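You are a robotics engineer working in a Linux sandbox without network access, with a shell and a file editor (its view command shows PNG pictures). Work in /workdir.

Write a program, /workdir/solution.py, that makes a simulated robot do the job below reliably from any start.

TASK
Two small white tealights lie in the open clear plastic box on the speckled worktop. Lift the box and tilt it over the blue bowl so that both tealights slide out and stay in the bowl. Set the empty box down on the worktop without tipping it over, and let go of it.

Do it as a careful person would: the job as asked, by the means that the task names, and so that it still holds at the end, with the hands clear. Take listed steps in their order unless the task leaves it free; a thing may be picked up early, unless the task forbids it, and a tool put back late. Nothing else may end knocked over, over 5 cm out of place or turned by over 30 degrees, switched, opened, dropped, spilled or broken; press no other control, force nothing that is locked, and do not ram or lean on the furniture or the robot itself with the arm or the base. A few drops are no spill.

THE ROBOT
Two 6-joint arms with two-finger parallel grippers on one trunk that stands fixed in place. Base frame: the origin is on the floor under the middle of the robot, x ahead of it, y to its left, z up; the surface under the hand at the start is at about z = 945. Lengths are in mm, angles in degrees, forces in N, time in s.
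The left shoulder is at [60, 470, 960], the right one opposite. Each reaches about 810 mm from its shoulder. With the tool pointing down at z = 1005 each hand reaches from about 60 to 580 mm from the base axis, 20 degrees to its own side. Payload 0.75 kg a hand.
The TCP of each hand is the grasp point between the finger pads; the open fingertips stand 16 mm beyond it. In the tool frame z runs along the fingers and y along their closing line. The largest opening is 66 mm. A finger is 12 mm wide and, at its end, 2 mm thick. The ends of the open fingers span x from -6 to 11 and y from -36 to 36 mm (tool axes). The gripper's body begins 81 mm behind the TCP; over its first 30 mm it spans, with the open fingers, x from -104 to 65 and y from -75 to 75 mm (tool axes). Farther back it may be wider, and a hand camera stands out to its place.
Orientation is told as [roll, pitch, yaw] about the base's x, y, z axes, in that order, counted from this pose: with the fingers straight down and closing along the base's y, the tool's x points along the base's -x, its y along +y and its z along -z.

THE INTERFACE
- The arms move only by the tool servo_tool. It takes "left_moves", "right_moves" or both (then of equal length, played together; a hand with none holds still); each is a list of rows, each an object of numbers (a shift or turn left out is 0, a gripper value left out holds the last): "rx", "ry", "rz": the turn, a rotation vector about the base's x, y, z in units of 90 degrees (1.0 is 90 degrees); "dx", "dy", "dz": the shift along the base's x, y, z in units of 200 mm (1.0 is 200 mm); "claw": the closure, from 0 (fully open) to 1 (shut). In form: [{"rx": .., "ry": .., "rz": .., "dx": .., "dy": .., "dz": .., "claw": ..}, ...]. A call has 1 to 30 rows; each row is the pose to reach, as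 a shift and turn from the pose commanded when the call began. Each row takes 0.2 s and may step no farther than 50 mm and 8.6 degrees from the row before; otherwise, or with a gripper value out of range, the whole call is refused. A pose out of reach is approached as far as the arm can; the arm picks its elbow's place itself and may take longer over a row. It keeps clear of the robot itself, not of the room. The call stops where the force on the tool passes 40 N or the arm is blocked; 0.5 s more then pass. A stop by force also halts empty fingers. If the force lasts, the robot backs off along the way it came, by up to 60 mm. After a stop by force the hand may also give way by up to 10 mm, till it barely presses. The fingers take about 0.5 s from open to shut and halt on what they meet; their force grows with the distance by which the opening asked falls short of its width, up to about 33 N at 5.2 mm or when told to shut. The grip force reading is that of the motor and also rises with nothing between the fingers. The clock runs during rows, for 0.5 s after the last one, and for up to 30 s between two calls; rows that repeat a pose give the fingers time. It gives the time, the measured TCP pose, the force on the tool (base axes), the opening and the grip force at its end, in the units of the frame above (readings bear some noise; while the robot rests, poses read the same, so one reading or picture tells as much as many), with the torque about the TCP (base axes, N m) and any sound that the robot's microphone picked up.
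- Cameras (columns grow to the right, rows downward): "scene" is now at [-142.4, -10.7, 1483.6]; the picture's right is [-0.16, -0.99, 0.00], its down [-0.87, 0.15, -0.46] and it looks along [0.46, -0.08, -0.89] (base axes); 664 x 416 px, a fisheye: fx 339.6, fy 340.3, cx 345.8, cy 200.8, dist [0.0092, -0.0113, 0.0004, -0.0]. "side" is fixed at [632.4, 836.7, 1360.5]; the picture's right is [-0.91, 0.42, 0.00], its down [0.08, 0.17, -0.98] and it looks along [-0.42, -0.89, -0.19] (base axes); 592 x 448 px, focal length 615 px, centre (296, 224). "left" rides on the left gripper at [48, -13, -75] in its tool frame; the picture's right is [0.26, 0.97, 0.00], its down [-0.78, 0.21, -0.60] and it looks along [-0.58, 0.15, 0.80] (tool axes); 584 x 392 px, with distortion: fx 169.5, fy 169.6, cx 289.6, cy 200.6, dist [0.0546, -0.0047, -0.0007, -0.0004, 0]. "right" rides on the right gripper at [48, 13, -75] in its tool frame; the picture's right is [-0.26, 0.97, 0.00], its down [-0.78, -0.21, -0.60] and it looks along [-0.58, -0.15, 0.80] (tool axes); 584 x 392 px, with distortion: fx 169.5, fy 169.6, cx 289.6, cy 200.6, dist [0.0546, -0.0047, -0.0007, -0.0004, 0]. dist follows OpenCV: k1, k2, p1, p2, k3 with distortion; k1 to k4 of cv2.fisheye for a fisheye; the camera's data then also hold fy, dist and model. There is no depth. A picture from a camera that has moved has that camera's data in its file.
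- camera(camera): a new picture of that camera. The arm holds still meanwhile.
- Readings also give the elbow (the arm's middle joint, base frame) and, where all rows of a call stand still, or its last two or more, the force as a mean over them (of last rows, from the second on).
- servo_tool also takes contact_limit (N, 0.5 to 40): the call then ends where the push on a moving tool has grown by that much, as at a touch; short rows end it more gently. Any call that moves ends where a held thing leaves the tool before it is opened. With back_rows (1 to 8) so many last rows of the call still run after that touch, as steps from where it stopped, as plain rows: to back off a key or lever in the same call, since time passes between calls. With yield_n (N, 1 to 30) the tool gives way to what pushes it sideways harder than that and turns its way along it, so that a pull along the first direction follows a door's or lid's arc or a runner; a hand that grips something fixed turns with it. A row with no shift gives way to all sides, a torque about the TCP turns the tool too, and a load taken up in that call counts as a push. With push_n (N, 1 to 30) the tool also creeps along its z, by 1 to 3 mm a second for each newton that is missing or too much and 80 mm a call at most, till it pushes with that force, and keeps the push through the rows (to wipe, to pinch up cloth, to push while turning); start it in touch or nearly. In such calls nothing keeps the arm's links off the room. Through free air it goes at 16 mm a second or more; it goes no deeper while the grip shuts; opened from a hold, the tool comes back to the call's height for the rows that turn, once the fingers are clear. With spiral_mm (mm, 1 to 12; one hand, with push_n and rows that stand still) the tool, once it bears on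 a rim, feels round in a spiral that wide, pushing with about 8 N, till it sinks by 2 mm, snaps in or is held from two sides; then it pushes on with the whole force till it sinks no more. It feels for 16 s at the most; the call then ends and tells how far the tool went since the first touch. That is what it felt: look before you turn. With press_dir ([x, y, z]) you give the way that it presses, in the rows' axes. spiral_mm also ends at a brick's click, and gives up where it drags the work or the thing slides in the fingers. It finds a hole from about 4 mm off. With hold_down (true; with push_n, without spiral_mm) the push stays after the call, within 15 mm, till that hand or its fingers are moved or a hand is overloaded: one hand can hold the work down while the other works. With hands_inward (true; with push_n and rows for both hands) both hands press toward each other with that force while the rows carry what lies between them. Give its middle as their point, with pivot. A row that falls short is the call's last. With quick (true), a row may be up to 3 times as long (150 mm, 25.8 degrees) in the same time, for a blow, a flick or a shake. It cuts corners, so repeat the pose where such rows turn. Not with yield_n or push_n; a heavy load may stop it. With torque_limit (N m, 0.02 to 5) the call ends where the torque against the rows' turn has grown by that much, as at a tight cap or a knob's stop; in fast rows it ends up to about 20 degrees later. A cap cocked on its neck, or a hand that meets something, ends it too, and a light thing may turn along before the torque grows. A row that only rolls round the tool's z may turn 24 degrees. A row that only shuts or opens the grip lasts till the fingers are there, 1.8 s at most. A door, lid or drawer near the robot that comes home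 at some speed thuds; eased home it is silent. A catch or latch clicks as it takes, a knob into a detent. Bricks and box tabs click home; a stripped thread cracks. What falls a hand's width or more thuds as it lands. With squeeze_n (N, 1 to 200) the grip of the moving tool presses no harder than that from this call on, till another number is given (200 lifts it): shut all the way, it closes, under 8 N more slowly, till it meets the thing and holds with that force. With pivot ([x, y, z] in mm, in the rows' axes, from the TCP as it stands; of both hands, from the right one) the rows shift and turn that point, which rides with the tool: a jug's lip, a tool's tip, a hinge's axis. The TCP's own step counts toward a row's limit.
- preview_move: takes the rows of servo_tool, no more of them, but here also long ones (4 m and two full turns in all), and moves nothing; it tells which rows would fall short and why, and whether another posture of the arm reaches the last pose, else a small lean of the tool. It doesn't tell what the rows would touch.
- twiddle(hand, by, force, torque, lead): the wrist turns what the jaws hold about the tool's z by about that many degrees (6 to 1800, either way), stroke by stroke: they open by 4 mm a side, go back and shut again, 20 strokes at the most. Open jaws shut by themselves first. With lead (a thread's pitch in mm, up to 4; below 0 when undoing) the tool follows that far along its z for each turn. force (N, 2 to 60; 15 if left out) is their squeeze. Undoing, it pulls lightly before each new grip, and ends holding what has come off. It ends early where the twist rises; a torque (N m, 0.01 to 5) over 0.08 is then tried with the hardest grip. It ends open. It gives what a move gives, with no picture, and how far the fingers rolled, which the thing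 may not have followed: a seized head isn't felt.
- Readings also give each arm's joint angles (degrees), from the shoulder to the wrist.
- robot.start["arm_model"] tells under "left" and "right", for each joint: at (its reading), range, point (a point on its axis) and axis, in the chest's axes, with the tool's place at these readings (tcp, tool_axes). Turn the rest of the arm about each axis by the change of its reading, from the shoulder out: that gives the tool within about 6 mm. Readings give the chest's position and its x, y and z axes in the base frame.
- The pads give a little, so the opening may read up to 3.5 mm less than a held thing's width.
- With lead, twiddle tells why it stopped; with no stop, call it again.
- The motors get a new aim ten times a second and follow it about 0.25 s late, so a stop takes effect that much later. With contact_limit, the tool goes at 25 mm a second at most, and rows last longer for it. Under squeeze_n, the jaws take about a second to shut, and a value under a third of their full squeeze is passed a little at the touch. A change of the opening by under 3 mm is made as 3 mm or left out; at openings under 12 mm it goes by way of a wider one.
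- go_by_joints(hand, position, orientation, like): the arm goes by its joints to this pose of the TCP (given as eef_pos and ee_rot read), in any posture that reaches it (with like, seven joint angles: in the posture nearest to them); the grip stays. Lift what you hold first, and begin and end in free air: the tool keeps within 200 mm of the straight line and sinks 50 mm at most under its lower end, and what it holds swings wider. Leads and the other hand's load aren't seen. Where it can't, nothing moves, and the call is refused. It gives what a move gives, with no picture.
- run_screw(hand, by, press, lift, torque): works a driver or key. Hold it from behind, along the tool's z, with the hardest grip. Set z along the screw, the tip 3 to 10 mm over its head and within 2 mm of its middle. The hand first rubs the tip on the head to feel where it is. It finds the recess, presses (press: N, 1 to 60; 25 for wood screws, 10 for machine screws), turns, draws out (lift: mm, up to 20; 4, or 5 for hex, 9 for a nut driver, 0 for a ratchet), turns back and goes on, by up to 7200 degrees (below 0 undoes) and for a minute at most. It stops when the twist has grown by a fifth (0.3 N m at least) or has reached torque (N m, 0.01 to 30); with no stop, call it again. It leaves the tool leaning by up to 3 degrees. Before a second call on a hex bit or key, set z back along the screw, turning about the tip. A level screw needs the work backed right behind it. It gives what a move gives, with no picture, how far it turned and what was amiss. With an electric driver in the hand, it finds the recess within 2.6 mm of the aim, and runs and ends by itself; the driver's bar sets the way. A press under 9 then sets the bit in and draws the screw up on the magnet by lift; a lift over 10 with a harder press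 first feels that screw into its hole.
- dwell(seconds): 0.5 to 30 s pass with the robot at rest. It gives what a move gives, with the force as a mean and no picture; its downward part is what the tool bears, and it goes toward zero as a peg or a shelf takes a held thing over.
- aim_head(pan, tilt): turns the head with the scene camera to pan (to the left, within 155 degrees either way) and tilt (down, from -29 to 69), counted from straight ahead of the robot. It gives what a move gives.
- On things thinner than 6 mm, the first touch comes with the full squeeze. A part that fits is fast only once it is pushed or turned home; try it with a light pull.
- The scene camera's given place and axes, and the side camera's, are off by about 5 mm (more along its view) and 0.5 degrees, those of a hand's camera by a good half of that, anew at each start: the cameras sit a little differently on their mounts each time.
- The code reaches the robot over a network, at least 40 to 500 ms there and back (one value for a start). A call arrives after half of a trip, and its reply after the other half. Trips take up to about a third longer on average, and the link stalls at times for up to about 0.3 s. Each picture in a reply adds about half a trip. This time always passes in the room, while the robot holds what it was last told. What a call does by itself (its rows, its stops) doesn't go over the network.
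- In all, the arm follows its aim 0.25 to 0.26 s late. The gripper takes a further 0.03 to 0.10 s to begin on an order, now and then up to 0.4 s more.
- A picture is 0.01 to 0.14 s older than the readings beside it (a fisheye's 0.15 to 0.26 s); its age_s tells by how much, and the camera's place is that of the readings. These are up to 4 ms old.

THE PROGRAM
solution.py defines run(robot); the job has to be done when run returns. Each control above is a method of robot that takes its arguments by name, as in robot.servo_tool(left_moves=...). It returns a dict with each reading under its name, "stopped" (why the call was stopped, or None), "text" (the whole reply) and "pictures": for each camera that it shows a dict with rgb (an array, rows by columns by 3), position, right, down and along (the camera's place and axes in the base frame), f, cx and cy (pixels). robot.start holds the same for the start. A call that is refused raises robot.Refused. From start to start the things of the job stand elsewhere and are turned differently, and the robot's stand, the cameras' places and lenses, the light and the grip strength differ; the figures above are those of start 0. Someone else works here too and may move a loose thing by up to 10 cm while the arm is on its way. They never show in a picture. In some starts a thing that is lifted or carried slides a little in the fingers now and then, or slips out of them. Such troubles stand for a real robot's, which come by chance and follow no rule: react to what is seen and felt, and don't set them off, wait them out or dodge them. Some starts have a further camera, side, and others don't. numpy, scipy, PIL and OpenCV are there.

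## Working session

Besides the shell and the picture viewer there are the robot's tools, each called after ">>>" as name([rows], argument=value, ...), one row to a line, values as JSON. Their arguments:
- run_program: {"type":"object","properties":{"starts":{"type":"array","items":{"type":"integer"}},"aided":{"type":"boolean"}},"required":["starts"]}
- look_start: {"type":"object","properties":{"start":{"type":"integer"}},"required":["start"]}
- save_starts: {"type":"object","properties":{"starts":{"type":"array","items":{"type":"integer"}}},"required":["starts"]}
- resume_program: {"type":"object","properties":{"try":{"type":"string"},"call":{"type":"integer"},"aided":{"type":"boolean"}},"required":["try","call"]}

Start 0 reads:
time_s: 0.0
left_eef_pos: [300.2, 470.1, 1158.0]
left_ee_rot: [0.0, 0.4, 0.2]
left_force: [-0.9, 0.0, -0.8]
left_wrist_torque: [-0.05, -0.06, -0.01]
left_opening: 66.0
left_finger_force: 0.0
left_joint angles: [0.0, -19.3, 0.0, 90.8, 0.0, 108.9, 0.1]
left_elbow: [17.0, 470.0, 1262.9]
right_eef_pos: [300.6, -469.4, 1158.5]
right_ee_rot: [0.1, 0.4, -0.1]
right_force: [0.4, -0.7, -0.4]
right_wrist_torque: [0.01, 0.01, 0.0]
right_opening: 66.0
right_finger_force: 0.2
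right_joint angles: [0.1, -19.2, 0.0, 90.7, 0.1, 108.9, 0.2]
right_elbow: [16.9, -470.0, 1263.0]
chest position: [0.0, -0.0, 960.0]
chest axes: [[1.0, 0.0, 0.0], [0.0, 1.0, 0.0], [0.0, 0.0, 1.0]]
head pan, tilt: [-9.4, 62.4]
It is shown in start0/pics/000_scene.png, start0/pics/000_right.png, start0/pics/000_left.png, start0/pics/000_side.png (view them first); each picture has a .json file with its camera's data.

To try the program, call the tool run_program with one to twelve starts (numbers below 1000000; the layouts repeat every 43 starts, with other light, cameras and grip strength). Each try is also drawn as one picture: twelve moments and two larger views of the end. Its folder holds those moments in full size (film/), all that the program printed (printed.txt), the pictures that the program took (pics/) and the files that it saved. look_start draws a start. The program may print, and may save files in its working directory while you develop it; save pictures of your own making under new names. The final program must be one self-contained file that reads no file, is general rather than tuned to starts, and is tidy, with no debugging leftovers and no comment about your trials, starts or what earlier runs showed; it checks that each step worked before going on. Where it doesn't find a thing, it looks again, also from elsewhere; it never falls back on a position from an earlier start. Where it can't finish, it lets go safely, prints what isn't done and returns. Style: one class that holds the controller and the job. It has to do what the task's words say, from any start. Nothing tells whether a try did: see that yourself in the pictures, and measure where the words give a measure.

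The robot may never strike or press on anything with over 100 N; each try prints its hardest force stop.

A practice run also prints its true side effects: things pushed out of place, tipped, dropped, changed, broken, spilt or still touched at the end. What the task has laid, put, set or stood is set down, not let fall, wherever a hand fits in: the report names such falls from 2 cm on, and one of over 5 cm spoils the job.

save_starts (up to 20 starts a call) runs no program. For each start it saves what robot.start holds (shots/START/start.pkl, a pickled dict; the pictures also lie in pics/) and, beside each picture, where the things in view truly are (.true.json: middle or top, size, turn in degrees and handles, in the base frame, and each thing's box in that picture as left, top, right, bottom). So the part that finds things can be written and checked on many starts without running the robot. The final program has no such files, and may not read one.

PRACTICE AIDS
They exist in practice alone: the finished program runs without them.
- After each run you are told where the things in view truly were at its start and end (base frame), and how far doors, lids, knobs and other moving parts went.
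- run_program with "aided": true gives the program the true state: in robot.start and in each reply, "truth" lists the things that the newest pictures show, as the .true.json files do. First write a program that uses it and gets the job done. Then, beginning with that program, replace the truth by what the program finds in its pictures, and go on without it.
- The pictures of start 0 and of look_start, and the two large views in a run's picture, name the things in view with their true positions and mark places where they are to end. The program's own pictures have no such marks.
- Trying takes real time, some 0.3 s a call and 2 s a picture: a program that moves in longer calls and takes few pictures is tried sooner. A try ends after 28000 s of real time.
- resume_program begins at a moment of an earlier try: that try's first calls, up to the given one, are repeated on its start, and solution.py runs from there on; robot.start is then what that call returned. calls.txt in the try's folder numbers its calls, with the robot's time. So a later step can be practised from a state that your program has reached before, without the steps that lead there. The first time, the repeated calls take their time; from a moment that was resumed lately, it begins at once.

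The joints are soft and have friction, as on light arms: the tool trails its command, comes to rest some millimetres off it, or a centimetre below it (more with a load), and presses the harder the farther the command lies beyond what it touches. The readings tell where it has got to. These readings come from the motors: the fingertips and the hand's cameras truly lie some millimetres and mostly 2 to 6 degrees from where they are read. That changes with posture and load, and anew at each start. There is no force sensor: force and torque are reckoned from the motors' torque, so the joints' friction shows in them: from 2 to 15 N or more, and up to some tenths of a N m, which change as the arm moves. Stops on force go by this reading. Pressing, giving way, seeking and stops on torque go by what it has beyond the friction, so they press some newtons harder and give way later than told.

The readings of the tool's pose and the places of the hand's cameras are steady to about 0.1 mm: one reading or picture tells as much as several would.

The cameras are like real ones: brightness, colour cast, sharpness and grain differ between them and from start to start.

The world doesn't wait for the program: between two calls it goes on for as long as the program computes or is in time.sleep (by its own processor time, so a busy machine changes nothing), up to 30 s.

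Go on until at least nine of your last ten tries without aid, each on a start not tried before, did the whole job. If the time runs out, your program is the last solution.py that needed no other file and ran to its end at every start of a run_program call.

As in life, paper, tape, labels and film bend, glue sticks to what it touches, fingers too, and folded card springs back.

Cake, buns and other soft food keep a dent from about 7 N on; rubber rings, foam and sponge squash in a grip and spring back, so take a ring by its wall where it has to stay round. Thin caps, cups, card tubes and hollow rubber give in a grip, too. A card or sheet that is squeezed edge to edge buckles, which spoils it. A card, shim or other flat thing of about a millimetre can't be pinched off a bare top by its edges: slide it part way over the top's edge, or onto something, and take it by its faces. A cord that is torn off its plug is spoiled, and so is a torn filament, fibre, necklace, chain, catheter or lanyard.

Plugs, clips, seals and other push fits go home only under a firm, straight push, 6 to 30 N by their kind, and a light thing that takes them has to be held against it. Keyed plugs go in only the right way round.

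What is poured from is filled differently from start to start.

```bash
cd /workdir; ls -laR . | head -50; for f in start0/pics/*.json; do echo $f; cat $f; echo; done; nproc; python3 -V
```

```text
.:
total 16
drwxr-xr-x  4 agent agent 4096 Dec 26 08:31 .
drwxr-xr-x 22 root  root  4096 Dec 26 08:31 ..
drwxr-xr-x  2 agent agent 4096 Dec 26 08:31 pics
drwxr-xr-x  3 agent agent 4096 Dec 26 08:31 start0

./pics:
total 8
drwxr-xr-x 2 agent agent 4096 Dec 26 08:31 .
drwxr-xr-x 4 agent agent 4096 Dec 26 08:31 ..

./start0:
total 12
drwxr-xr-x 3 agent agent 4096 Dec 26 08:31 .
drwxr-xr-x 4 agent agent 4096 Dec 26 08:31 ..
drwxr-xr-x 2 agent agent 4096 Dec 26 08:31 pics

./start0/pics:
total 1496
drwxr-xr-x 2 agent agent   4096 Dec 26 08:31 .
drwxr-xr-x 3 agent agent   4096 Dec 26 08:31 ..
-rw-r--r-- 1 agent agent    276 Jan  1  1970 000_left.json
-rw-r--r-- 1 agent agent 324717 Jan  1  1970 000_left.png
-rw-r--r-- 1 agent agent    279 Jan  1  1970 000_right.json
-rw-r--r-- 1 agent agent 374681 Jan  1  1970 000_right.png
-rw-r--r-- 1 agent agent    271 Jan  1  1970 000_scene.json
-rw-r--r-- 1 agent agent 386790 Jan  1  1970 000_scene.png
-rw-r--r-- 1 agent agent    196 Jan  1  1970 000_side.json
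-rw-r--r-- 1 agent agent 412540 Jan  1  1970 000_side.png
start0/pics/000_left.json
{"position": [251.4, 457.1, 1232.6], "right": [-0.2592, 0.9658, 0.0008], "down": [0.7781, 0.2084, 0.5925], "along": [0.5721, 0.1542, -0.8055], "f": 169.5, "cx": 289.6, "cy": 200.6, "fy": 169.6, "dist": [0.0546, -0.0047, -0.0007, -0.0004, 0], "model": "radial", "age_s": 0.046}
start0/pics/000_right.json
{"position": [252.0, -457.2, 1232.0], "right": [0.2578, 0.9663, -0.0005], "down": [0.7786, -0.2074, 0.5923], "along": [0.5722, -0.1531, -0.8057], "f": 169.5, "cx": 289.6, "cy": 200.6, "fy": 169.6, "dist": [0.0546, -0.0047, -0.0007, -0.0004, 0], "model": "radial", "age_s": 0.026}
start0/pics/000_scene.json
{"position": [-142.4, -10.7, 1483.6], "right": [-0.1641, -0.9864, 0.0], "down": [-0.8743, 0.1454, -0.4631], "along": [0.4568, -0.076, -0.8863], "f": 339.6, "cx": 345.8, "cy": 200.8, "fy": 340.3, "dist": [0.0092, -0.0113, 0.0004, -0.0], "model": "fisheye", "age_s": 0.182}
start0/pics/000_side.json
{"position": [632.4, 836.7, 1360.5], "right": [-0.9054, 0.4246, 0.0], "down": [0.0808, 0.1722, -0.9817], "along": [-0.4169, -0.8888, -0.1902], "f": 615.4, "cx": 296.0, "cy": 224.0, "age_s": 0.026}
2
Python 3.13.15
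```

View /workdir/start0/pics/000_scene.png

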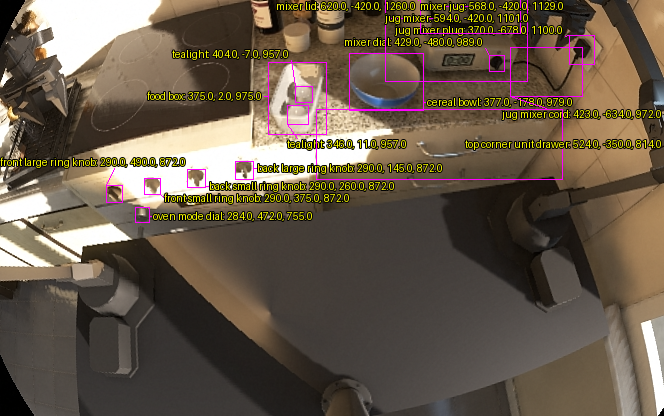

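View /workdir/start0/pics/000_right.png

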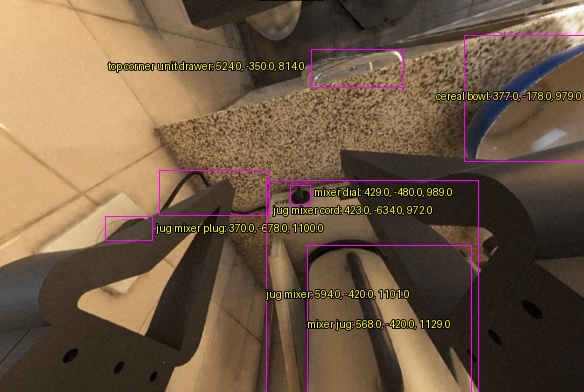

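View /workdir/start0/pics/000_left.png

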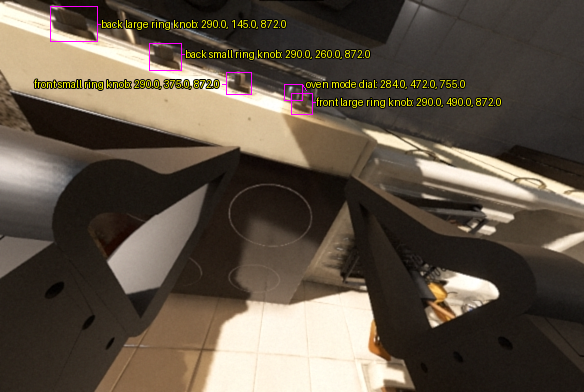

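View /workdir/start0/pics/000_side.png

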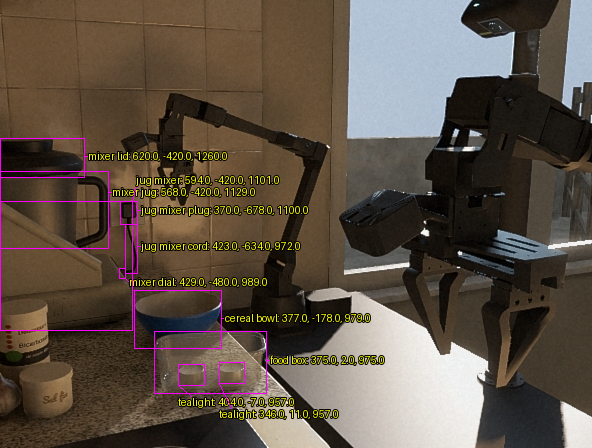

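>>> save_starts(starts=[0,1,2,3,4,5,6,7,8,9,10,11,12,13,14,15,16,17,18,19])

```text
shots/0: start.pkl, pics/000_scene.true.json, pics/000_right.true.json, pics/000_left.true.json, pics/000_side.true.json
shots/1: start.pkl, pics/000_scene.true.json, pics/000_right.true.json, pics/000_left.true.json, pics/000_side.true.json
shots/2: start.pkl, pics/000_scene.true.json, pics/000_right.true.json, pics/000_left.true.json, pics/000_side.true.json
shots/3: start.pkl, pics/000_scene.true.json, pics/000_right.true.json, pics/000_left.true.json, pics/000_side.true.json
shots/4: start.pkl, pics/000_scene.true.json, pics/000_right.true.json, pics/000_left.true.json, pics/000_side.true.json
shots/5: start.pkl, pics/000_scene.true.json, pics/000_right.true.json, pics/000_left.true.json, pics/000_side.true.json
shots/6: start.pkl, pics/000_scene.true.json, pics/000_right.true.json, pics/000_left.true.json, pics/000_side.true.json
shots/7: start.pkl, pics/000_scene.true.json, pics/000_right.true.json, pics/000_left.true.json, pics/000_side.true.json
shots/8: start.pkl, pics/000_scene.true.json, pics/000_right.true.json, pics/000_left.true.json, pics/000_side.true.json
shots/9: start.pkl, pics/000_scene.true.json, pics/000_right.true.json, pics/000_left.true.json, pics/000_side.true.json
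shots/10: start.pkl, pics/000_scene.true.json, pics/000_right.true.json, pics/000_left.true.json, pics/000_side.true.json
shots/11: start.pkl, pics/000_scene.true.json, pics/000_right.true.json, pics/000_left.true.json, pics/000_side.true.json
shots/12: start.pkl, pics/000_scene.true.json, pics/000_right.true.json, pics/000_left.true.json, pics/000_side.true.json
shots/13: start.pkl, pics/000_scene.true.json, pics/000_right.true.json, pics/000_left.true.json, pics/000_side.true.json
shots/14: start.pkl, pics/000_scene.true.json, pics/000_right.true.json, pics/000_left.true.json, pics/000_side.true.json
shots/15: start.pkl, pics/000_scene.true.json, pics/000_right.true.json, pics/000_left.true.json, pics/000_side.true.json
shots/16: start.pkl, pics/000_scene.true.json, pics/000_right.true.json, pics/000_left.true.json, pics/000_side.true.json
shots/17: start.pkl, pics/000_scene.true.json, pics/000_right.true.json, pics/000_left.true.json, pics/000_side.true.json
shots/18: start.pkl, pics/000_scene.true.json, pics/000_right.true.json, pics/000_left.true.json, pics/000_side.true.json
shots/19: start.pkl, pics/000_scene.true.json, pics/000_right.true.json, pics/000_left.true.json, pics/000_side.true.json
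```

```bash
cd /workdir; ls shots/0 shots/0/pics; cat shots/0/pics/000_scene.true.json; echo; python3 -c "
import pickle
d=pickle.load(open('shots/0/start.pkl','rb'))
for k,v in d.items():
    if k=='pictures':
        for c,p in v.items():
            print(c,{a:(b.shape if hasattr(b,'shape') else b) for a,b in p.items()})
    else: print(k,repr(v))
"; python3 -c "
import cv2,scipy,numpy,PIL;print(cv2.__version__,scipy.__version__,numpy.__version__,PIL.__version__)"; pip list 2>/dev/null; free -g
```

```text
shots/0:
pics
start.pkl

shots/0/pics:
000_left.json
000_left.png
000_left.true.json
000_right.json
000_right.png
000_right.true.json
000_scene.json
000_scene.png
000_scene.true.json
000_side.json
000_side.png
000_side.true.json
{"time_s": 0.0, "things": [{"name": "food box", "centre": [375.0, 2.0, 975.0], "size": [162.0, 90.0, 61.0], "yaw": 163.0, "tilt": 0, "foot_top_z": [945.0, 1006.0], "box": [268, 62, 326, 134]}, {"name": "cereal bowl", "centre": [377.0, -178.0, 979.0], "size": [150.0, 148.0, 68.0], "yaw": 163.0, "tilt": 0, "foot_top_z": [945.0, 1013.0], "box": [349, 53, 423, 110]}, {"name": "tealight", "centre": [404.0, -7.0, 957.0], "size": [38.0, 38.0, 17.0], "yaw": 73.0, "tilt": 0, "foot_top_z": [949.0, 966.0], "box": [295, 86, 312, 102]}, {"name": "tealight", "centre": [346.0, 11.0, 957.0], "size": [38.0, 38.0, 17.0], "yaw": 73.0, "tilt": 0, "foot_top_z": [949.0, 966.0], "box": [287, 105, 308, 124]}, {"name": "mixer dial", "centre": [429.0, -480.0, 989.0], "handles": [[421.0, -480.0, 989.0]], "moves": "turns", "axis": [1.0, 0.0, 0.0], "pivot": [435.0, -480.0, 989.0], "now": 0.0, "shut_open": [0.0, 90.0], "box": [489, 55, 504, 71]}, {"name": "jug mixer plug", "centre": [370.0, -678.0, 1100.0], "size": [36.0, 40.0, 43.0], "yaw": -180.0, "tilt": 90, "foot_top_z":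 [1080.0, 1120.0], "box": [569, 35, 594, 64]}, {"name": "jug mixer cord", "centre": [423.0, -634.0, 972.0], "corners": [[502.0, -547.0, 965.0], [496.0, -546.0, 962.0], [359.0, -659.0, 979.0], [373.0, -668.0, 1064.0]], "top_z": 1070.0, "box": [510, 47, 582, 96]}, {"name": "mixer jug", "centre": [568.0, -420.0, 1129.0], "size": [188.0, 236.0, 199.0], "yaw": -90.0, "tilt": 0, "foot_top_z": [1030.0, 1229.0], "box": [420, -60, 520, 33]}, {"name": "front large ring knob", "centre": [290.0, 490.0, 872.0], "handles": [[280.0, 490.0, 872.0]], "moves": "turns", "axis": [1.0, 0.0, 0.0], "pivot": [300.0, 490.0, 872.0], "now": 0.0, "shut_open": [0.0, 150.0], "box": [106, 185, 122, 202]}, {"name": "front small ring knob", "centre": [290.0, 375.0, 872.0], "handles": [[280.0, 375.0, 872.0]], "moves": "turns", "axis": [1.0, 0.0, 0.0], "pivot": [300.0, 375.0, 872.0], "now": 0.0, "shut_open": [0.0, 150.0], "box": [144, 178, 160, 194]}, {"name": "mixer lid", "centre": [620.0, -420.0, 1260.0], "size": [198.0, 249.0, 62.0], "yaw": -90.0, "tilt": 0, "foot_top_z": [1229.0, 1291.0], "box": [422, -93, 517, -32]}, {"name": "back small ring knob", "centre": [290.0, 260.0, 872.0], "handles": [[280.0, 260.0, 872.0]], "moves": "turns", "axis": [1.0, 0.0, 0.0], "pivot": [300.0, 260.0, 872.0], "now": 0.0, "shut_open": [0.0, 150.0], "box": [187, 169, 205, 187]}, {"name": "jug mixer", "centre": [594.0, -420.0, 1101.0], "size": [250.0, 315.0, 312.0], "yaw": -90.0, "tilt": 0, "foot_top_z": [945.0, 1257.0], "box": [385, -89, 527, 81]}, {"name": "oven mode dial", "centre": [284.0, 472.0, 755.0], "handles": [[281.0, 472.0, 755.0]], "moves": "turns", "axis": [1.0, 0.0, 0.0], "pivot": [295.0, 472.0, 755.0], "now": 0.0, "shut_open": [0.0, 270.0], "box": [135, 207, 149, 222]}, {"name": "top corner unit drawer", "centre":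 [524.0, -350.0, 814.0], "handles": [[278.0, -350.0, 833.0]], "moves": "slides", "axis": [-1.0, 0.0, 0.0], "now": 0.0, "shut_open": [0.0, 475.0], "box": [316, 109, 562, 179]}, {"name": "back large ring knob", "centre": [290.0, 145.0, 872.0], "handles": [[280.0, 145.0, 872.0]], "moves": "turns", "axis": [1.0, 0.0, 0.0], "pivot": [300.0, 145.0, 872.0], "now": 0.0, "shut_open": [0.0, 150.0], "box": [235, 161, 253, 179]}]}
stopped None
text 'time_s: 0.0\nleft_eef_pos: [300.2, 470.1, 1158.0]\nleft_ee_rot: [0.0, 0.4, 0.2]\nleft_force: [-0.9, 0.0, -0.8]\nleft_wrist_torque: [-0.05, -0.06, -0.01]\nleft_opening: 66.0\nleft_finger_force: 0.0\nleft_joint angles: [0.0, -19.3, 0.0, 90.8, 0.0, 108.9, 0.1]\nleft_elbow: [17.0, 470.0, 1262.9]\nright_eef_pos: [300.6, -469.4, 1158.5]\nright_ee_rot: [0.1, 0.4, -0.1]\nright_force: [0.4, -0.7, -0.4]\nright_wrist_torque: [0.01, 0.01, 0.0]\nright_opening: 66.0\nright_finger_force: 0.2\nright_joint angles: [0.1, -19.2, 0.0, 90.7, 0.1, 108.9, 0.2]\nright_elbow: [16.9, -470.0, 1263.0]\nchest position: [0.0, -0.0, 960.0]\nchest axes: [[1.0, 0.0, 0.0], [0.0, 1.0, 0.0], [0.0, 0.0, 1.0]]\nhead pan, tilt: [-9.4, 62.4]'
time_s 0.0
left_eef_pos [300.2, 470.1, 1158.0]
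left_ee_rot [0.0, 0.4, 0.2]
left_force [-0.9, 0.0, -0.8]
left_wrist_torque [-0.05, -0.06, -0.01]
left_opening 66.0
left_finger_force 0.0
left_joint angles [0.0, -19.3, 0.0, 90.8, 0.0, 108.9, 0.1]
left_elbow [17.0, 470.0, 1262.9]
right_eef_pos [300.6, -469.4, 1158.5]
right_ee_rot [0.1, 0.4, -0.1]
right_force [0.4, -0.7, -0.4]
right_wrist_torque [0.01, 0.01, 0.0]
right_opening 66.0
right_finger_force 0.2
right_joint angles [0.1, -19.2, 0.0, 90.7, 0.1, 108.9, 0.2]
right_elbow [16.9, -470.0, 1263.0]
chest position [0.0, -0.0, 960.0]
chest axes [[1.0, 0.0, 0.0], [0.0, 1.0, 0.0], [0.0, 0.0, 1.0]]
head pan, tilt [-9.4, 62.4]
scene {'position': (3,), 'right': (3,), 'down': (3,), 'along': (3,), 'f': 339.6, 'cx': 345.8, 'cy': 200.8, 'fy': 340.3, 'dist': (4,), 'model': 'fisheye', 'age_s': 0.182, 'rgb': (416, 664, 3)}
right {'position': (3,), 'right': (3,), 'down': (3,), 'along': (3,), 'f': 169.5, 'cx': 289.6, 'cy': 200.6, 'fy': 169.6, 'dist': (5,), 'model': 'radial', 'age_s': 0.026, 'rgb': (392, 584, 3)}
left {'position': (3,), 'right': (3,), 'down': (3,), 'along': (3,), 'f': 169.5, 'cx': 289.6, 'cy': 200.6, 'fy': 169.6, 'dist': (5,), 'model': 'radial', 'age_s': 0.046, 'rgb': (392, 584, 3)}
side {'position': (3,), 'right': (3,), 'down': (3,), 'along': (3,), 'f': 615.4, 'cx': 296.0, 'cy': 224.0, 'age_s': 0.026, 'rgb': (448, 592, 3)}
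arm_model {'left': {'at': [-0.03, -19.29, 0.0, 90.81, 0.02, 108.88, 0.13], 'range': [[-175.0, 175.0], [-104.0, 70.0], [0.0, 0.0], [2.0, 178.0], [-175.0, 175.0], [-105.0, 126.0], [-175.0, 175.0]], 'point': [[60.0, 470.0, -48.0], [60.0, 470.0, 0.0], [60.0, 470.0, 0.0], [17.1, 470.0, 302.8], [206.8, 470.1, 366.2], [301.7, 470.1, 397.9], [300.9, 470.1, 293.2]], 'axis': [[0.0, 0.0, -1.0], [-0.0006, 1.0, 0.0], [0.0, 0.0, 0.0], [-0.0006, 1.0, 0.0], [-0.9485, -0.0005, -0.3169], [-0.0005, 1.0, -0.0003], [0.0071, 0.0003, 1.0]], 'slides': [False, False, False, False, False, False, False], 'tcp': [300.3, 470.1, 198.2], 'tool_axes': [[-1.0, -0.0034, 0.0063], [-0.0034, 1.0, -0.0003], [-0.0063, -0.0003, -1.0]]}, 'right': {'at': [0.05, -19.22, 0.0, 90.7, 0.08, 108.95, 0.15], 'range': [[-175.0, 175.0], [-104.0, 70.0], [0.0, 0.0], [2.0, 178.0], [-175.0, 175.0], [-105.0, 126.0], [-175.0, 175.0]], 'point': [[60.0, -470.0, -48.1], [60.0, -470.0, 0.0], [60.0, -470.0, 0.0], [17.5, -470.0, 302.9], [207.1, -469.9, 366.4], [302.0, -469.8, 398.1], [301.2, -469.6, 293.4]], 'axis': [[0.0, 0.0, 1.0], [-0.001, 1.0, 0.0], [0.0, 0.0, 0.0], [-0.001, 1.0, 0.0], [0.9482, 0.0009, 0.3175], [-0.0014, 1.0, 0.0013], [-0.0075, 0.0013, -1.0]], 'slides': [False, False, False, False, False, False, False], 'tcp': [300.5, -469.5, 198.4], 'tool_axes': [[-1.0, 0.002, 0.0067], [0.002, 1.0, 0.0013], [-0.0067, 0.0013, -1.0]]}}
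4.12.0 1.16.1 2.3.5 12.3.0
               total        used        free      shared  buff/cache   available
Mem:               3           0           3           0           0           3
Swap:              0           0           0
```

```bash
cd /workdir; cat > summ.py <<'E'
import json,glob,pickle,os,sys
import numpy as np
for s in sorted(int(x) for x in os.listdir('shots')):
    d=pickle.load(open(f'shots/{s}/start.pkl','rb'))
    T={}
    for f in glob.glob(f'shots/{s}/pics/*.true.json'):
        for t in json.load(open(f))['things']:
            T[(t['name'],tuple(t['centre']))]=t
    out=f"{s} head{d['head pan, tilt']} cam{np.round(d['pictures']['scene']['position'])} L{d['left_eef_pos']} R{d['right_eef_pos']} {list(d['pictures'])}\n"
    for (n,c),t in T.items():
        if n in('food box','cereal bowl','tealight','jug mixer'):
            out+=f"     {n} {c} {t['size']} yaw {t['yaw']} {t['foot_top_z']}\n"
    oth=sorted(set(n for n,c in T if n not in('food box','cereal bowl','tealight','jug mixer') and 'knob' not in n and 'mixer' not in n))
    print(out,'    ',oth)
E
python3 summ.py
```

```text
0 head[-9.4, 62.4] cam[-142.  -11. 1484.] L[300.2, 470.1, 1158.0] R[300.6, -469.4, 1158.5] ['scene', 'right', 'left', 'side']
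     food box (375.0, 2.0, 975.0) [162.0, 90.0, 61.0] yaw 163.0 [945.0, 1006.0]
     cereal bowl (377.0, -178.0, 979.0) [150.0, 148.0, 68.0] yaw 163.0 [945.0, 1013.0]
     tealight (404.0, -7.0, 957.0) [38.0, 38.0, 17.0] yaw 73.0 [949.0, 966.0]
     tealight (346.0, 11.0, 957.0) [38.0, 38.0, 17.0] yaw 73.0 [949.0, 966.0]
     jug mixer (594.0, -420.0, 1101.0) [250.0, 315.0, 312.0] yaw -90.0 [945.0, 1257.0]
      ['oven mode dial', 'top corner unit drawer']
1 head[-27.7, 50.9] cam[-138.  -36. 1498.] L[300.3, 470.3, 1158.3] R[300.5, -470.1, 1158.2] ['scene', 'right', 'left', 'side']
     food box (405.0, 37.0, 975.0) [162.0, 90.0, 61.0] yaw 146.0 [945.0, 1006.0]
     cereal bowl (418.0, -186.0, 979.0) [150.0, 148.0, 68.0] yaw -167.0 [945.0, 1013.0]
     tealight (430.0, 20.0, 957.0) [38.0, 38.0, 17.0] yaw 56.0 [949.0, 966.0]
     tealight (380.0, 54.0, 957.0) [38.0, 38.0, 17.0] yaw 56.0 [949.0, 966.0]
     jug mixer (644.0, -420.0, 1101.0) [250.0, 315.0, 312.0] yaw -90.0 [945.0, 1257.0]
      ['oven mode dial']
2 head[-7.3, 25.7] cam[-113.  -12. 1537.] L[300.8, 469.6, 1158.0] R[300.5, -470.3, 1157.9] ['scene', 'right', 'left', 'side']
     food box (558.0, 40.0, 975.0) [162.0, 90.0, 61.0] yaw -9.0 [945.0, 1006.0]
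     cereal bowl (457.0, -193.0, 979.0) [150.0, 148.0, 68.0] yaw 1.0 [945.0, 1013.0]
     tealight (528.0, 45.0, 957.0) [38.0, 38.0, 17.0] yaw -99.0 [949.0, 966.0]
     tealight (588.0, 35.0, 957.0) [38.0, 38.0, 17.0] yaw -99.0 [949.0, 966.0]
      ['oven mode dial']
3 head[16.3, 30.4] cam[-116.   26. 1529.] L[300.3, 469.8, 1158.1] R[300.5, -469.8, 1158.5] ['scene', 'right', 'left', 'side']
     food box (490.0, 27.0, 975.0) [162.0, 90.0, 61.0] yaw 180.0 [945.0, 1006.0]
     cereal bowl (402.0, -126.0, 979.0) [150.0, 148.0, 68.0] yaw -2.0 [945.0, 1013.0]
     tealight (520.0, 27.0, 957.0) [38.0, 38.0, 17.0] yaw 90.0 [949.0, 966.0]
     tealight (460.0, 27.0, 957.0) [38.0, 38.0, 17.0] yaw 90.0 [949.0, 966.0]
     jug mixer (644.0, -420.0, 1101.0) [250.0, 315.0, 312.0] yaw -90.0 [945.0, 1257.0]
      ['oven mode dial']
4 head[-2.9, 25.4] cam[-112.   -5. 1537.] L[300.7, 469.9, 1158.2] R[300.2, -469.9, 1158.2] ['scene', 'right', 'left', 'side']
     food box (436.0, 34.0, 975.0) [162.0, 90.0, 61.0] yaw -9.0 [945.0, 1006.0]
     cereal bowl (520.0, -185.0, 979.0) [150.0, 148.0, 68.0] yaw -96.0 [945.0, 1013.0]
     tealight (406.0, 38.0, 957.0) [38.0, 38.0, 17.0] yaw -98.0 [949.0, 966.0]
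     tealight (466.0, 30.0, 957.0) [38.0, 38.0, 17.0] yaw -99.0 [949.0, 966.0]
     jug mixer (644.0, -420.0, 1101.0) [250.0, 315.0, 312.0] yaw -90.0 [945.0, 1257.0]
      ['oven mode dial']
5 head[-12.0, 58.9] cam[-139.  -14. 1488.] L[300.5, 470.3, 1157.5] R[300.6, -470.1, 1158.2] ['scene', 'right', 'left', 'side']
     food box (477.0, -10.0, 976.0) [162.0, 90.0, 61.0] yaw 108.0 [944.0, 1008.0]
     cereal bowl (476.0, -225.0, 979.0) [150.0, 148.0, 68.0] yaw 39.0 [945.0, 1013.0]
     tealight (486.0, -39.0, 958.0) [38.0, 38.0, 17.0] yaw 18.0 [949.0, 967.0]
     tealight (468.0, 19.0, 959.0) [38.0, 38.0, 17.0] yaw 18.0 [950.0, 968.0]
     jug mixer (694.0, -470.0, 1101.0) [250.0, 315.0, 312.0] yaw -90.0 [945.0, 1257.0]
      ['oven mode dial']
6 head[-24.3, 59.1] cam[-144.  -29. 1488.] L[300.5, 469.8, 1157.7] R[300.4, -470.2, 1158.1] ['scene', 'right', 'left', 'side']
     food box (471.0, 36.0, 975.0) [162.0, 90.0, 61.0] yaw 46.0 [945.0, 1006.0]
     cereal bowl (561.0, -169.0, 979.0) [150.0, 148.0, 68.0] yaw -81.0 [945.0, 1013.0]
     tealight (450.0, 14.0, 957.0) [38.0, 38.0, 17.0] yaw -44.0 [949.0, 966.0]
     tealight (492.0, 58.0, 957.0) [38.0, 38.0, 17.0] yaw -44.0 [949.0, 966.0]
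      ['oven mode dial']
7 head[5.3, 56.3] cam[-135.    7. 1491.] L[300.5, 470.1, 1157.7] R[300.4, -470.2, 1158.6] ['scene', 'right', 'left', 'side']
     food box (369.0, 0.0, 975.0) [162.0, 90.0, 61.0] yaw -178.0 [945.0, 1006.0]
     cereal bowl (416.0, -206.0, 979.0) [150.0, 148.0, 68.0] yaw 88.0 [945.0, 1013.0]
     tealight (399.0, 1.0, 957.0) [38.0, 38.0, 17.0] yaw 92.0 [949.0, 966.0]
     tealight (339.0, -1.0, 957.0) [38.0, 38.0, 17.0] yaw 92.0 [949.0, 966.0]
     jug mixer (594.0, -470.0, 1101.0) [250.0, 315.0, 312.0] yaw -90.0 [945.0, 1257.0]
      ['oven mode dial', 'top corner unit drawer']
8 head[-28.4, 30.9] cam[-125.  -44. 1528.] L[300.6, 469.8, 1158.2] R[300.5, -469.7, 1158.5] ['scene', 'right', 'left', 'side']
     food box (533.0, 37.0, 975.0) [162.0, 90.0, 61.0] yaw 49.0 [945.0, 1006.0]
     cereal bowl (502.0, -161.0, 979.0) [150.0, 148.0, 68.0] yaw -86.0 [945.0, 1013.0]
     tealight (513.0, 14.0, 957.0) [38.0, 38.0, 17.0] yaw -41.0 [949.0, 966.0]
     tealight (553.0, 60.0, 957.0) [38.0, 38.0, 17.0] yaw -41.0 [949.0, 966.0]
      ['oven mode dial']
9 head[-35.6, 39.7] cam[-136.  -51. 1514.] L[300.4, 470.4, 1157.8] R[300.4, -469.4, 1158.5] ['scene', 'right', 'left', 'side']
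     food box (501.0, -44.0, 975.0) [162.0, 90.0, 61.0] yaw 17.0 [945.0, 1006.0]
     cereal bowl (521.0, -230.0, 979.0) [150.0, 148.0, 68.0] yaw 67.0 [945.0, 1013.0]
     tealight (472.0, -53.0, 957.0) [38.0, 38.0, 17.0] yaw -73.0 [949.0, 966.0]
     tealight (530.0, -35.0, 957.0) [38.0, 38.0, 17.0] yaw -73.0 [949.0, 966.0]
     jug mixer (694.0, -470.0, 1101.0) [250.0, 315.0, 312.0] yaw -90.0 [945.0, 1257.0]
      ['oven mode dial']
10 head[4.8, 39.1] cam[-119.    7. 1516.] L[300.2, 470.3, 1158.2] R[300.3, -470.2, 1158.0] ['scene', 'right', 'left', 'side']
     food box (497.0, 14.0, 975.0) [162.0, 90.0, 61.0] yaw 4.0 [945.0, 1006.0]
     cereal bowl (578.0, -243.0, 979.0) [150.0, 148.0, 68.0] yaw 102.0 [945.0, 1013.0]
     tealight (467.0, 12.0, 957.0) [38.0, 38.0, 17.0] yaw -86.0 [949.0, 966.0]
     tealight (527.0, 16.0, 957.0) [38.0, 38.0, 17.0] yaw -86.0 [949.0, 966.0]
     jug mixer (694.0, -470.0, 1101.0) [250.0, 315.0, 312.0] yaw -90.0 [945.0, 1257.0]
      ['oven mode dial']
11 head[0.1, 54.6] cam[-132.    0. 1493.] L[300.5, 470.5, 1158.2] R[300.5, -470.2, 1158.6] ['scene', 'right', 'left', 'side']
     food box (372.0, 19.0, 975.0) [162.0, 90.0, 61.0] yaw 90.0 [945.0, 1006.0]
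     cereal bowl (464.0, -184.0, 979.0) [150.0, 148.0, 68.0] yaw -99.0 [945.0, 1013.0]
     tealight (372.0, -11.0, 957.0) [38.0, 38.0, 17.0] yaw 0.0 [949.0, 966.0]
     tealight (372.0, 49.0, 957.0) [38.0, 38.0, 17.0] yaw 0.0 [949.0, 966.0]
     jug mixer (594.0, -420.0, 1101.0) [250.0, 315.0, 312.0] yaw -90.0 [945.0, 1257.0]
      ['oven mode dial', 'top corner unit drawer']
12 head[-30.9, 34.6] cam[-129.  -47. 1522.] L[300.4, 470.2, 1158.2] R[300.3, -470.3, 1158.3] ['scene', 'right', 'left', 'side']
     food box (463.0, 38.0, 975.0) [162.0, 90.0, 61.0] yaw -60.0 [945.0, 1006.0]
     cereal bowl (514.0, -175.0, 979.0) [150.0, 148.0, 68.0] yaw -120.0 [945.0, 1013.0]
     tealight (448.0, 64.0, 957.0) [38.0, 38.0, 17.0] yaw -150.0 [949.0, 966.0]
     tealight (478.0, 12.0, 957.0) [38.0, 38.0, 17.0] yaw -150.0 [949.0, 966.0]
     jug mixer (644.0, -420.0, 1101.0) [250.0, 315.0, 312.0] yaw -90.0 [945.0, 1257.0]
      ['oven mode dial']
13 head[-8.5, 21.4] cam[-112.  -14. 1544.] L[300.8, 470.2, 1158.1] R[300.3, -469.7, 1158.3] ['scene', 'right', 'left', 'side']
     food box (504.0, 25.0, 975.0) [162.0, 90.0, 61.0] yaw -94.0 [945.0, 1006.0]
     cereal bowl (600.0, -174.0, 979.0) [150.0, 148.0, 68.0] yaw 13.0 [945.0, 1013.0]
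     tealight (506.0, 55.0, 957.0) [38.0, 38.0, 17.0] yaw 176.0 [949.0, 966.0]
     tealight (502.0, -5.0, 957.0) [38.0, 38.0, 17.0] yaw 176.0 [949.0, 966.0]
      ['oven mode dial']
14 head[-11.5, 32.1] cam[-116.  -18. 1526.] L[300.8, 470.2, 1158.0] R[300.1, -470.4, 1158.2] ['scene', 'right', 'left', 'side']
     food box (397.0, 14.0, 975.0) [162.0, 90.0, 61.0] yaw -2.0 [945.0, 1006.0]
     cereal bowl (415.0, -166.0, 979.0) [150.0, 148.0, 68.0] yaw -73.0 [945.0, 1013.0]
     tealight (367.0, 15.0, 957.0) [38.0, 38.0, 17.0] yaw -92.0 [949.0, 966.0]
     tealight (427.0, 13.0, 957.0) [38.0, 38.0, 17.0] yaw -92.0 [949.0, 966.0]
     jug mixer (644.0, -420.0, 1101.0) [250.0, 315.0, 312.0] yaw -90.0 [945.0, 1257.0]
      ['oven mode dial']
15 head[8.0, 32.9] cam[-116.   13. 1525.] L[300.8, 470.3, 1157.9] R[300.6, -470.2, 1158.2] ['scene', 'right', 'left', 'side']
     food box (431.0, 13.0, 975.0) [162.0, 90.0, 61.0] yaw -24.0 [945.0, 1006.0]
     cereal bowl (521.0, -169.0, 979.0) [150.0, 148.0, 68.0] yaw -170.0 [945.0, 1013.0]
     tealight (404.0, 25.0, 957.0) [38.0, 38.0, 17.0] yaw -114.0 [949.0, 966.0]
     tealight (458.0, 1.0, 957.0) [38.0, 38.0, 17.0] yaw -114.0 [949.0, 966.0]
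     jug mixer (644.0, -420.0, 1101.0) [250.0, 315.0, 312.0] yaw -90.0 [945.0, 1257.0]
      ['oven mode dial']
16 head[-5.5, 47.3] cam[-126.   -8. 1503.] L[300.2, 470.1, 1158.5] R[300.6, -470.0, 1158.3] ['scene', 'right', 'left', 'side']
     food box (445.0, 42.0, 975.0) [162.0, 90.0, 61.0] yaw -9.0 [945.0, 1006.0]
     cereal bowl (410.0, -143.0, 979.0) [150.0, 148.0, 68.0] yaw -4.0 [945.0, 1013.0]
     tealight (415.0, 47.0, 957.0) [38.0, 38.0, 17.0] yaw -99.0 [949.0, 966.0]
     tealight (475.0, 37.0, 957.0) [38.0, 38.0, 17.0] yaw -99.0 [949.0, 966.0]
     jug mixer (644.0, -420.0, 1101.0) [250.0, 315.0, 312.0] yaw -90.0 [945.0, 1257.0]
      ['oven mode dial']
17 head[-13.1, 55.3] cam[-135.  -17. 1492.] L[300.2, 470.3, 1158.2] R[300.1, -470.1, 1158.4] ['scene', 'right', 'left', 'side']
     food box (442.0, 26.0, 975.0) [162.0, 90.0, 61.0] yaw 151.0 [945.0, 1006.0]
     cereal bowl (497.0, -178.0, 979.0) [150.0, 148.0, 68.0] yaw 113.0 [945.0, 1013.0]
     tealight (468.0, 12.0, 957.0) [38.0, 38.0, 17.0] yaw 61.0 [949.0, 966.0]
     tealight (416.0, 40.0, 957.0) [38.0, 38.0, 17.0] yaw 61.0 [949.0, 966.0]
     jug mixer (644.0, -420.0, 1101.0) [250.0, 315.0, 312.0] yaw -90.0 [945.0, 1257.0]
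      ['oven mode dial']
18 head[-32.9, 23.5] cam[-127.  -52. 1540.] L[300.5, 470.0, 1157.9] R[300.1, -470.0, 1158.2] ['scene', 'right', 'left', 'side']
     food box (463.0, -16.0, 975.0) [162.0, 90.0, 61.0] yaw 134.0 [945.0, 1006.0]
     cereal bowl (447.0, -219.0, 979.0) [150.0, 148.0, 68.0] yaw -88.0 [945.0, 1013.0]
     tealight (484.0, -38.0, 957.0) [38.0, 38.0, 17.0] yaw 44.0 [949.0, 966.0]
     tealight (442.0, 6.0, 957.0) [38.0, 38.0, 17.0] yaw 44.0 [949.0, 966.0]
     jug mixer (694.0, -470.0, 1101.0) [250.0, 315.0, 312.0] yaw -90.0 [945.0, 1257.0]
      ['oven mode dial']
19 head[15.9, 55.5] cam[-136.   20. 1492.] L[300.2, 469.8, 1158.5] R[300.6, -470.2, 1158.0] ['scene', 'right', 'left', 'side']
     food box (426.0, 17.0, 975.0) [162.0, 90.0, 61.0] yaw -21.0 [945.0, 1006.0]
     cereal bowl (508.0, -173.0, 979.0) [150.0, 148.0, 68.0] yaw 102.0 [945.0, 1013.0]
     tealight (398.0, 28.0, 957.0) [38.0, 38.0, 17.0] yaw -111.0 [949.0, 966.0]
     tealight (454.0, 6.0, 957.0) [38.0, 38.0, 17.0] yaw -111.0 [949.0, 966.0]
     jug mixer (644.0, -420.0, 1101.0) [250.0, 315.0, 312.0] yaw -90.0 [945.0, 1257.0]
      ['oven mode dial']
```

```bash
cd /workdir; mkdir -p v; cat > mont.py <<'E'
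import pickle,sys,cv2,numpy as np
cam=sys.argv[1]; ss=[int(x) for x in sys.argv[3:]]
ims=[]
for s in ss:
    d=pickle.load(open(f'shots/{s}/start.pkl','rb'))
    im=d['pictures'][cam]['rgb'][...,::-1].copy()
    cv2.putText(im,str(s),(5,20),0,0.7,(0,255,0),2)
    ims.append(im)
h=max(i.shape[0] for i in ims);w=max(i.shape[1] for i in ims)
ims=[np.pad(i,((0,h-i.shape[0]),(0,w-i.shape[1]),(0,0))) for i in ims]
while len(ims)%3: ims.append(ims[0]*0)
cv2.imwrite(sys.argv[2],np.vstack([np.hstack(ims[i:i+3]) for i in range(0,len(ims),3)]))
E
python3 mont.py scene v/m1.png 0 1 2 3 4 5 6 7 8
```

```text
(no output)
```

View /workdir/v/m1.png

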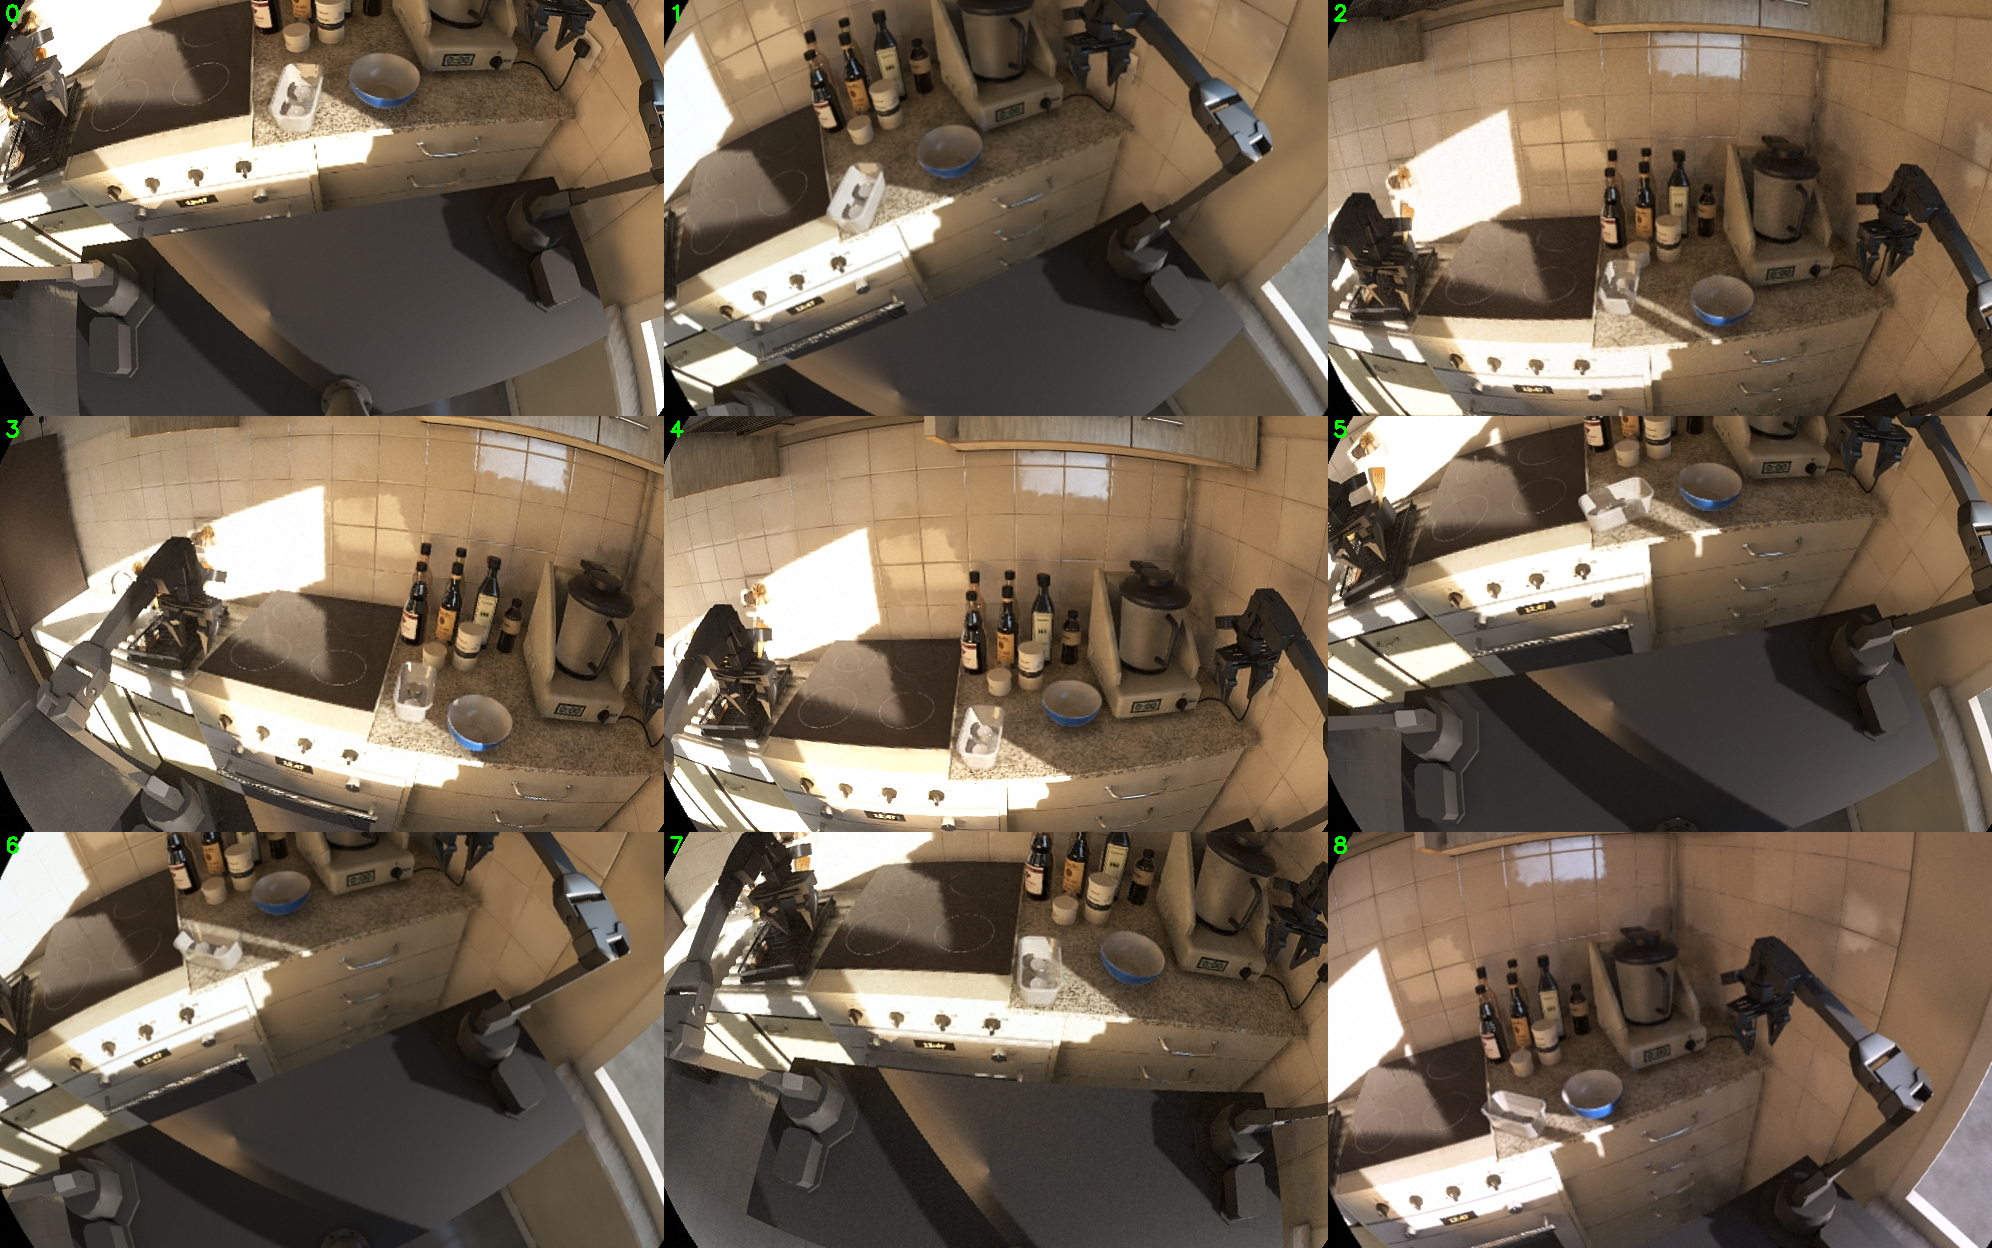

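>>> save_starts(starts=[20,21,22,23,24,25,26,27,28,29,30,31,32,33,34,35,36,37,38,39])

```text
shots/20: start.pkl, pics/000_scene.true.json, pics/000_right.true.json, pics/000_left.true.json, pics/000_side.true.json
shots/21: start.pkl, pics/000_scene.true.json, pics/000_right.true.json, pics/000_left.true.json, pics/000_side.true.json
shots/22: start.pkl, pics/000_scene.true.json, pics/000_right.true.json, pics/000_left.true.json, pics/000_side.true.json
shots/23: start.pkl, pics/000_scene.true.json, pics/000_right.true.json, pics/000_left.true.json, pics/000_side.true.json
shots/24: start.pkl, pics/000_scene.true.json, pics/000_right.true.json, pics/000_left.true.json, pics/000_side.true.json
shots/25: start.pkl, pics/000_scene.true.json, pics/000_right.true.json, pics/000_left.true.json, pics/000_side.true.json
shots/26: start.pkl, pics/000_scene.true.json, pics/000_right.true.json, pics/000_left.true.json, pics/000_side.true.json
shots/27: start.pkl, pics/000_scene.true.json, pics/000_right.true.json, pics/000_left.true.json, pics/000_side.true.json
shots/28: start.pkl, pics/000_scene.true.json, pics/000_right.true.json, pics/000_left.true.json, pics/000_side.true.json
shots/29: start.pkl, pics/000_scene.true.json, pics/000_right.true.json, pics/000_left.true.json, pics/000_side.true.json
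shots/30: start.pkl, pics/000_scene.true.json, pics/000_right.true.json, pics/000_left.true.json, pics/000_side.true.json
shots/31: start.pkl, pics/000_scene.true.json, pics/000_right.true.json, pics/000_left.true.json, pics/000_side.true.json
shots/32: start.pkl, pics/000_scene.true.json, pics/000_right.true.json, pics/000_left.true.json, pics/000_side.true.json
shots/33: start.pkl, pics/000_scene.true.json, pics/000_right.true.json, pics/000_left.true.json, pics/000_side.true.json
shots/34: start.pkl, pics/000_scene.true.json, pics/000_right.true.json, pics/000_left.true.json, pics/000_side.true.json
shots/35: start.pkl, pics/000_scene.true.json, pics/000_right.true.json, pics/000_left.true.json, pics/000_side.true.json
shots/36: start.pkl, pics/000_scene.true.json, pics/000_right.true.json, pics/000_left.true.json, pics/000_side.true.json
shots/37: start.pkl, pics/000_scene.true.json, pics/000_right.true.json, pics/000_left.true.json, pics/000_side.true.json
shots/38: start.pkl, pics/000_scene.true.json, pics/000_right.true.json, pics/000_left.true.json, pics/000_side.true.json
shots/39: start.pkl, pics/000_scene.true.json, pics/000_right.true.json, pics/000_left.true.json, pics/000_side.true.json
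```

>>> save_starts(starts=[40,41,42,43,44,45,46,47,48,49,50,51,52,53,54,55,56,57,58,59])

```text
shots/40: start.pkl, pics/000_scene.true.json, pics/000_right.true.json, pics/000_left.true.json, pics/000_side.true.json
shots/41: start.pkl, pics/000_scene.true.json, pics/000_right.true.json, pics/000_left.true.json, pics/000_side.true.json
shots/42: start.pkl, pics/000_scene.true.json, pics/000_right.true.json, pics/000_left.true.json, pics/000_side.true.json
shots/43: start.pkl, pics/000_scene.true.json, pics/000_right.true.json, pics/000_left.true.json, pics/000_side.true.json
shots/44: start.pkl, pics/000_scene.true.json, pics/000_right.true.json, pics/000_left.true.json, pics/000_side.true.json
shots/45: start.pkl, pics/000_scene.true.json, pics/000_right.true.json, pics/000_left.true.json, pics/000_side.true.json
shots/46: start.pkl, pics/000_scene.true.json, pics/000_right.true.json, pics/000_left.true.json, pics/000_side.true.json
shots/47: start.pkl, pics/000_scene.true.json, pics/000_right.true.json, pics/000_left.true.json, pics/000_side.true.json
shots/48: start.pkl, pics/000_scene.true.json, pics/000_right.true.json, pics/000_left.true.json, pics/000_side.true.json
shots/49: start.pkl, pics/000_scene.true.json, pics/000_right.true.json, pics/000_left.true.json, pics/000_side.true.json
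shots/50: start.pkl, pics/000_scene.true.json, pics/000_right.true.json, pics/000_left.true.json, pics/000_side.true.json
shots/51: start.pkl, pics/000_scene.true.json, pics/000_right.true.json, pics/000_left.true.json, pics/000_side.true.json
shots/52: start.pkl, pics/000_scene.true.json, pics/000_right.true.json, pics/000_left.true.json, pics/000_side.true.json
shots/53: start.pkl, pics/000_scene.true.json, pics/000_right.true.json, pics/000_left.true.json, pics/000_side.true.json
shots/54: start.pkl, pics/000_scene.true.json, pics/000_right.true.json, pics/000_left.true.json, pics/000_side.true.json
shots/55: start.pkl, pics/000_scene.true.json, pics/000_right.true.json, pics/000_left.true.json, pics/000_side.true.json
shots/56: start.pkl, pics/000_scene.true.json, pics/000_right.true.json, pics/000_left.true.json, pics/000_side.true.json
shots/57: start.pkl, pics/000_scene.true.json, pics/000_right.true.json, pics/000_left.true.json, pics/000_side.true.json
shots/58: start.pkl, pics/000_scene.true.json, pics/000_right.true.json, pics/000_left.true.json, pics/000_side.true.json
shots/59: start.pkl, pics/000_scene.true.json, pics/000_right.true.json, pics/000_left.true.json, pics/000_side.true.json
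```

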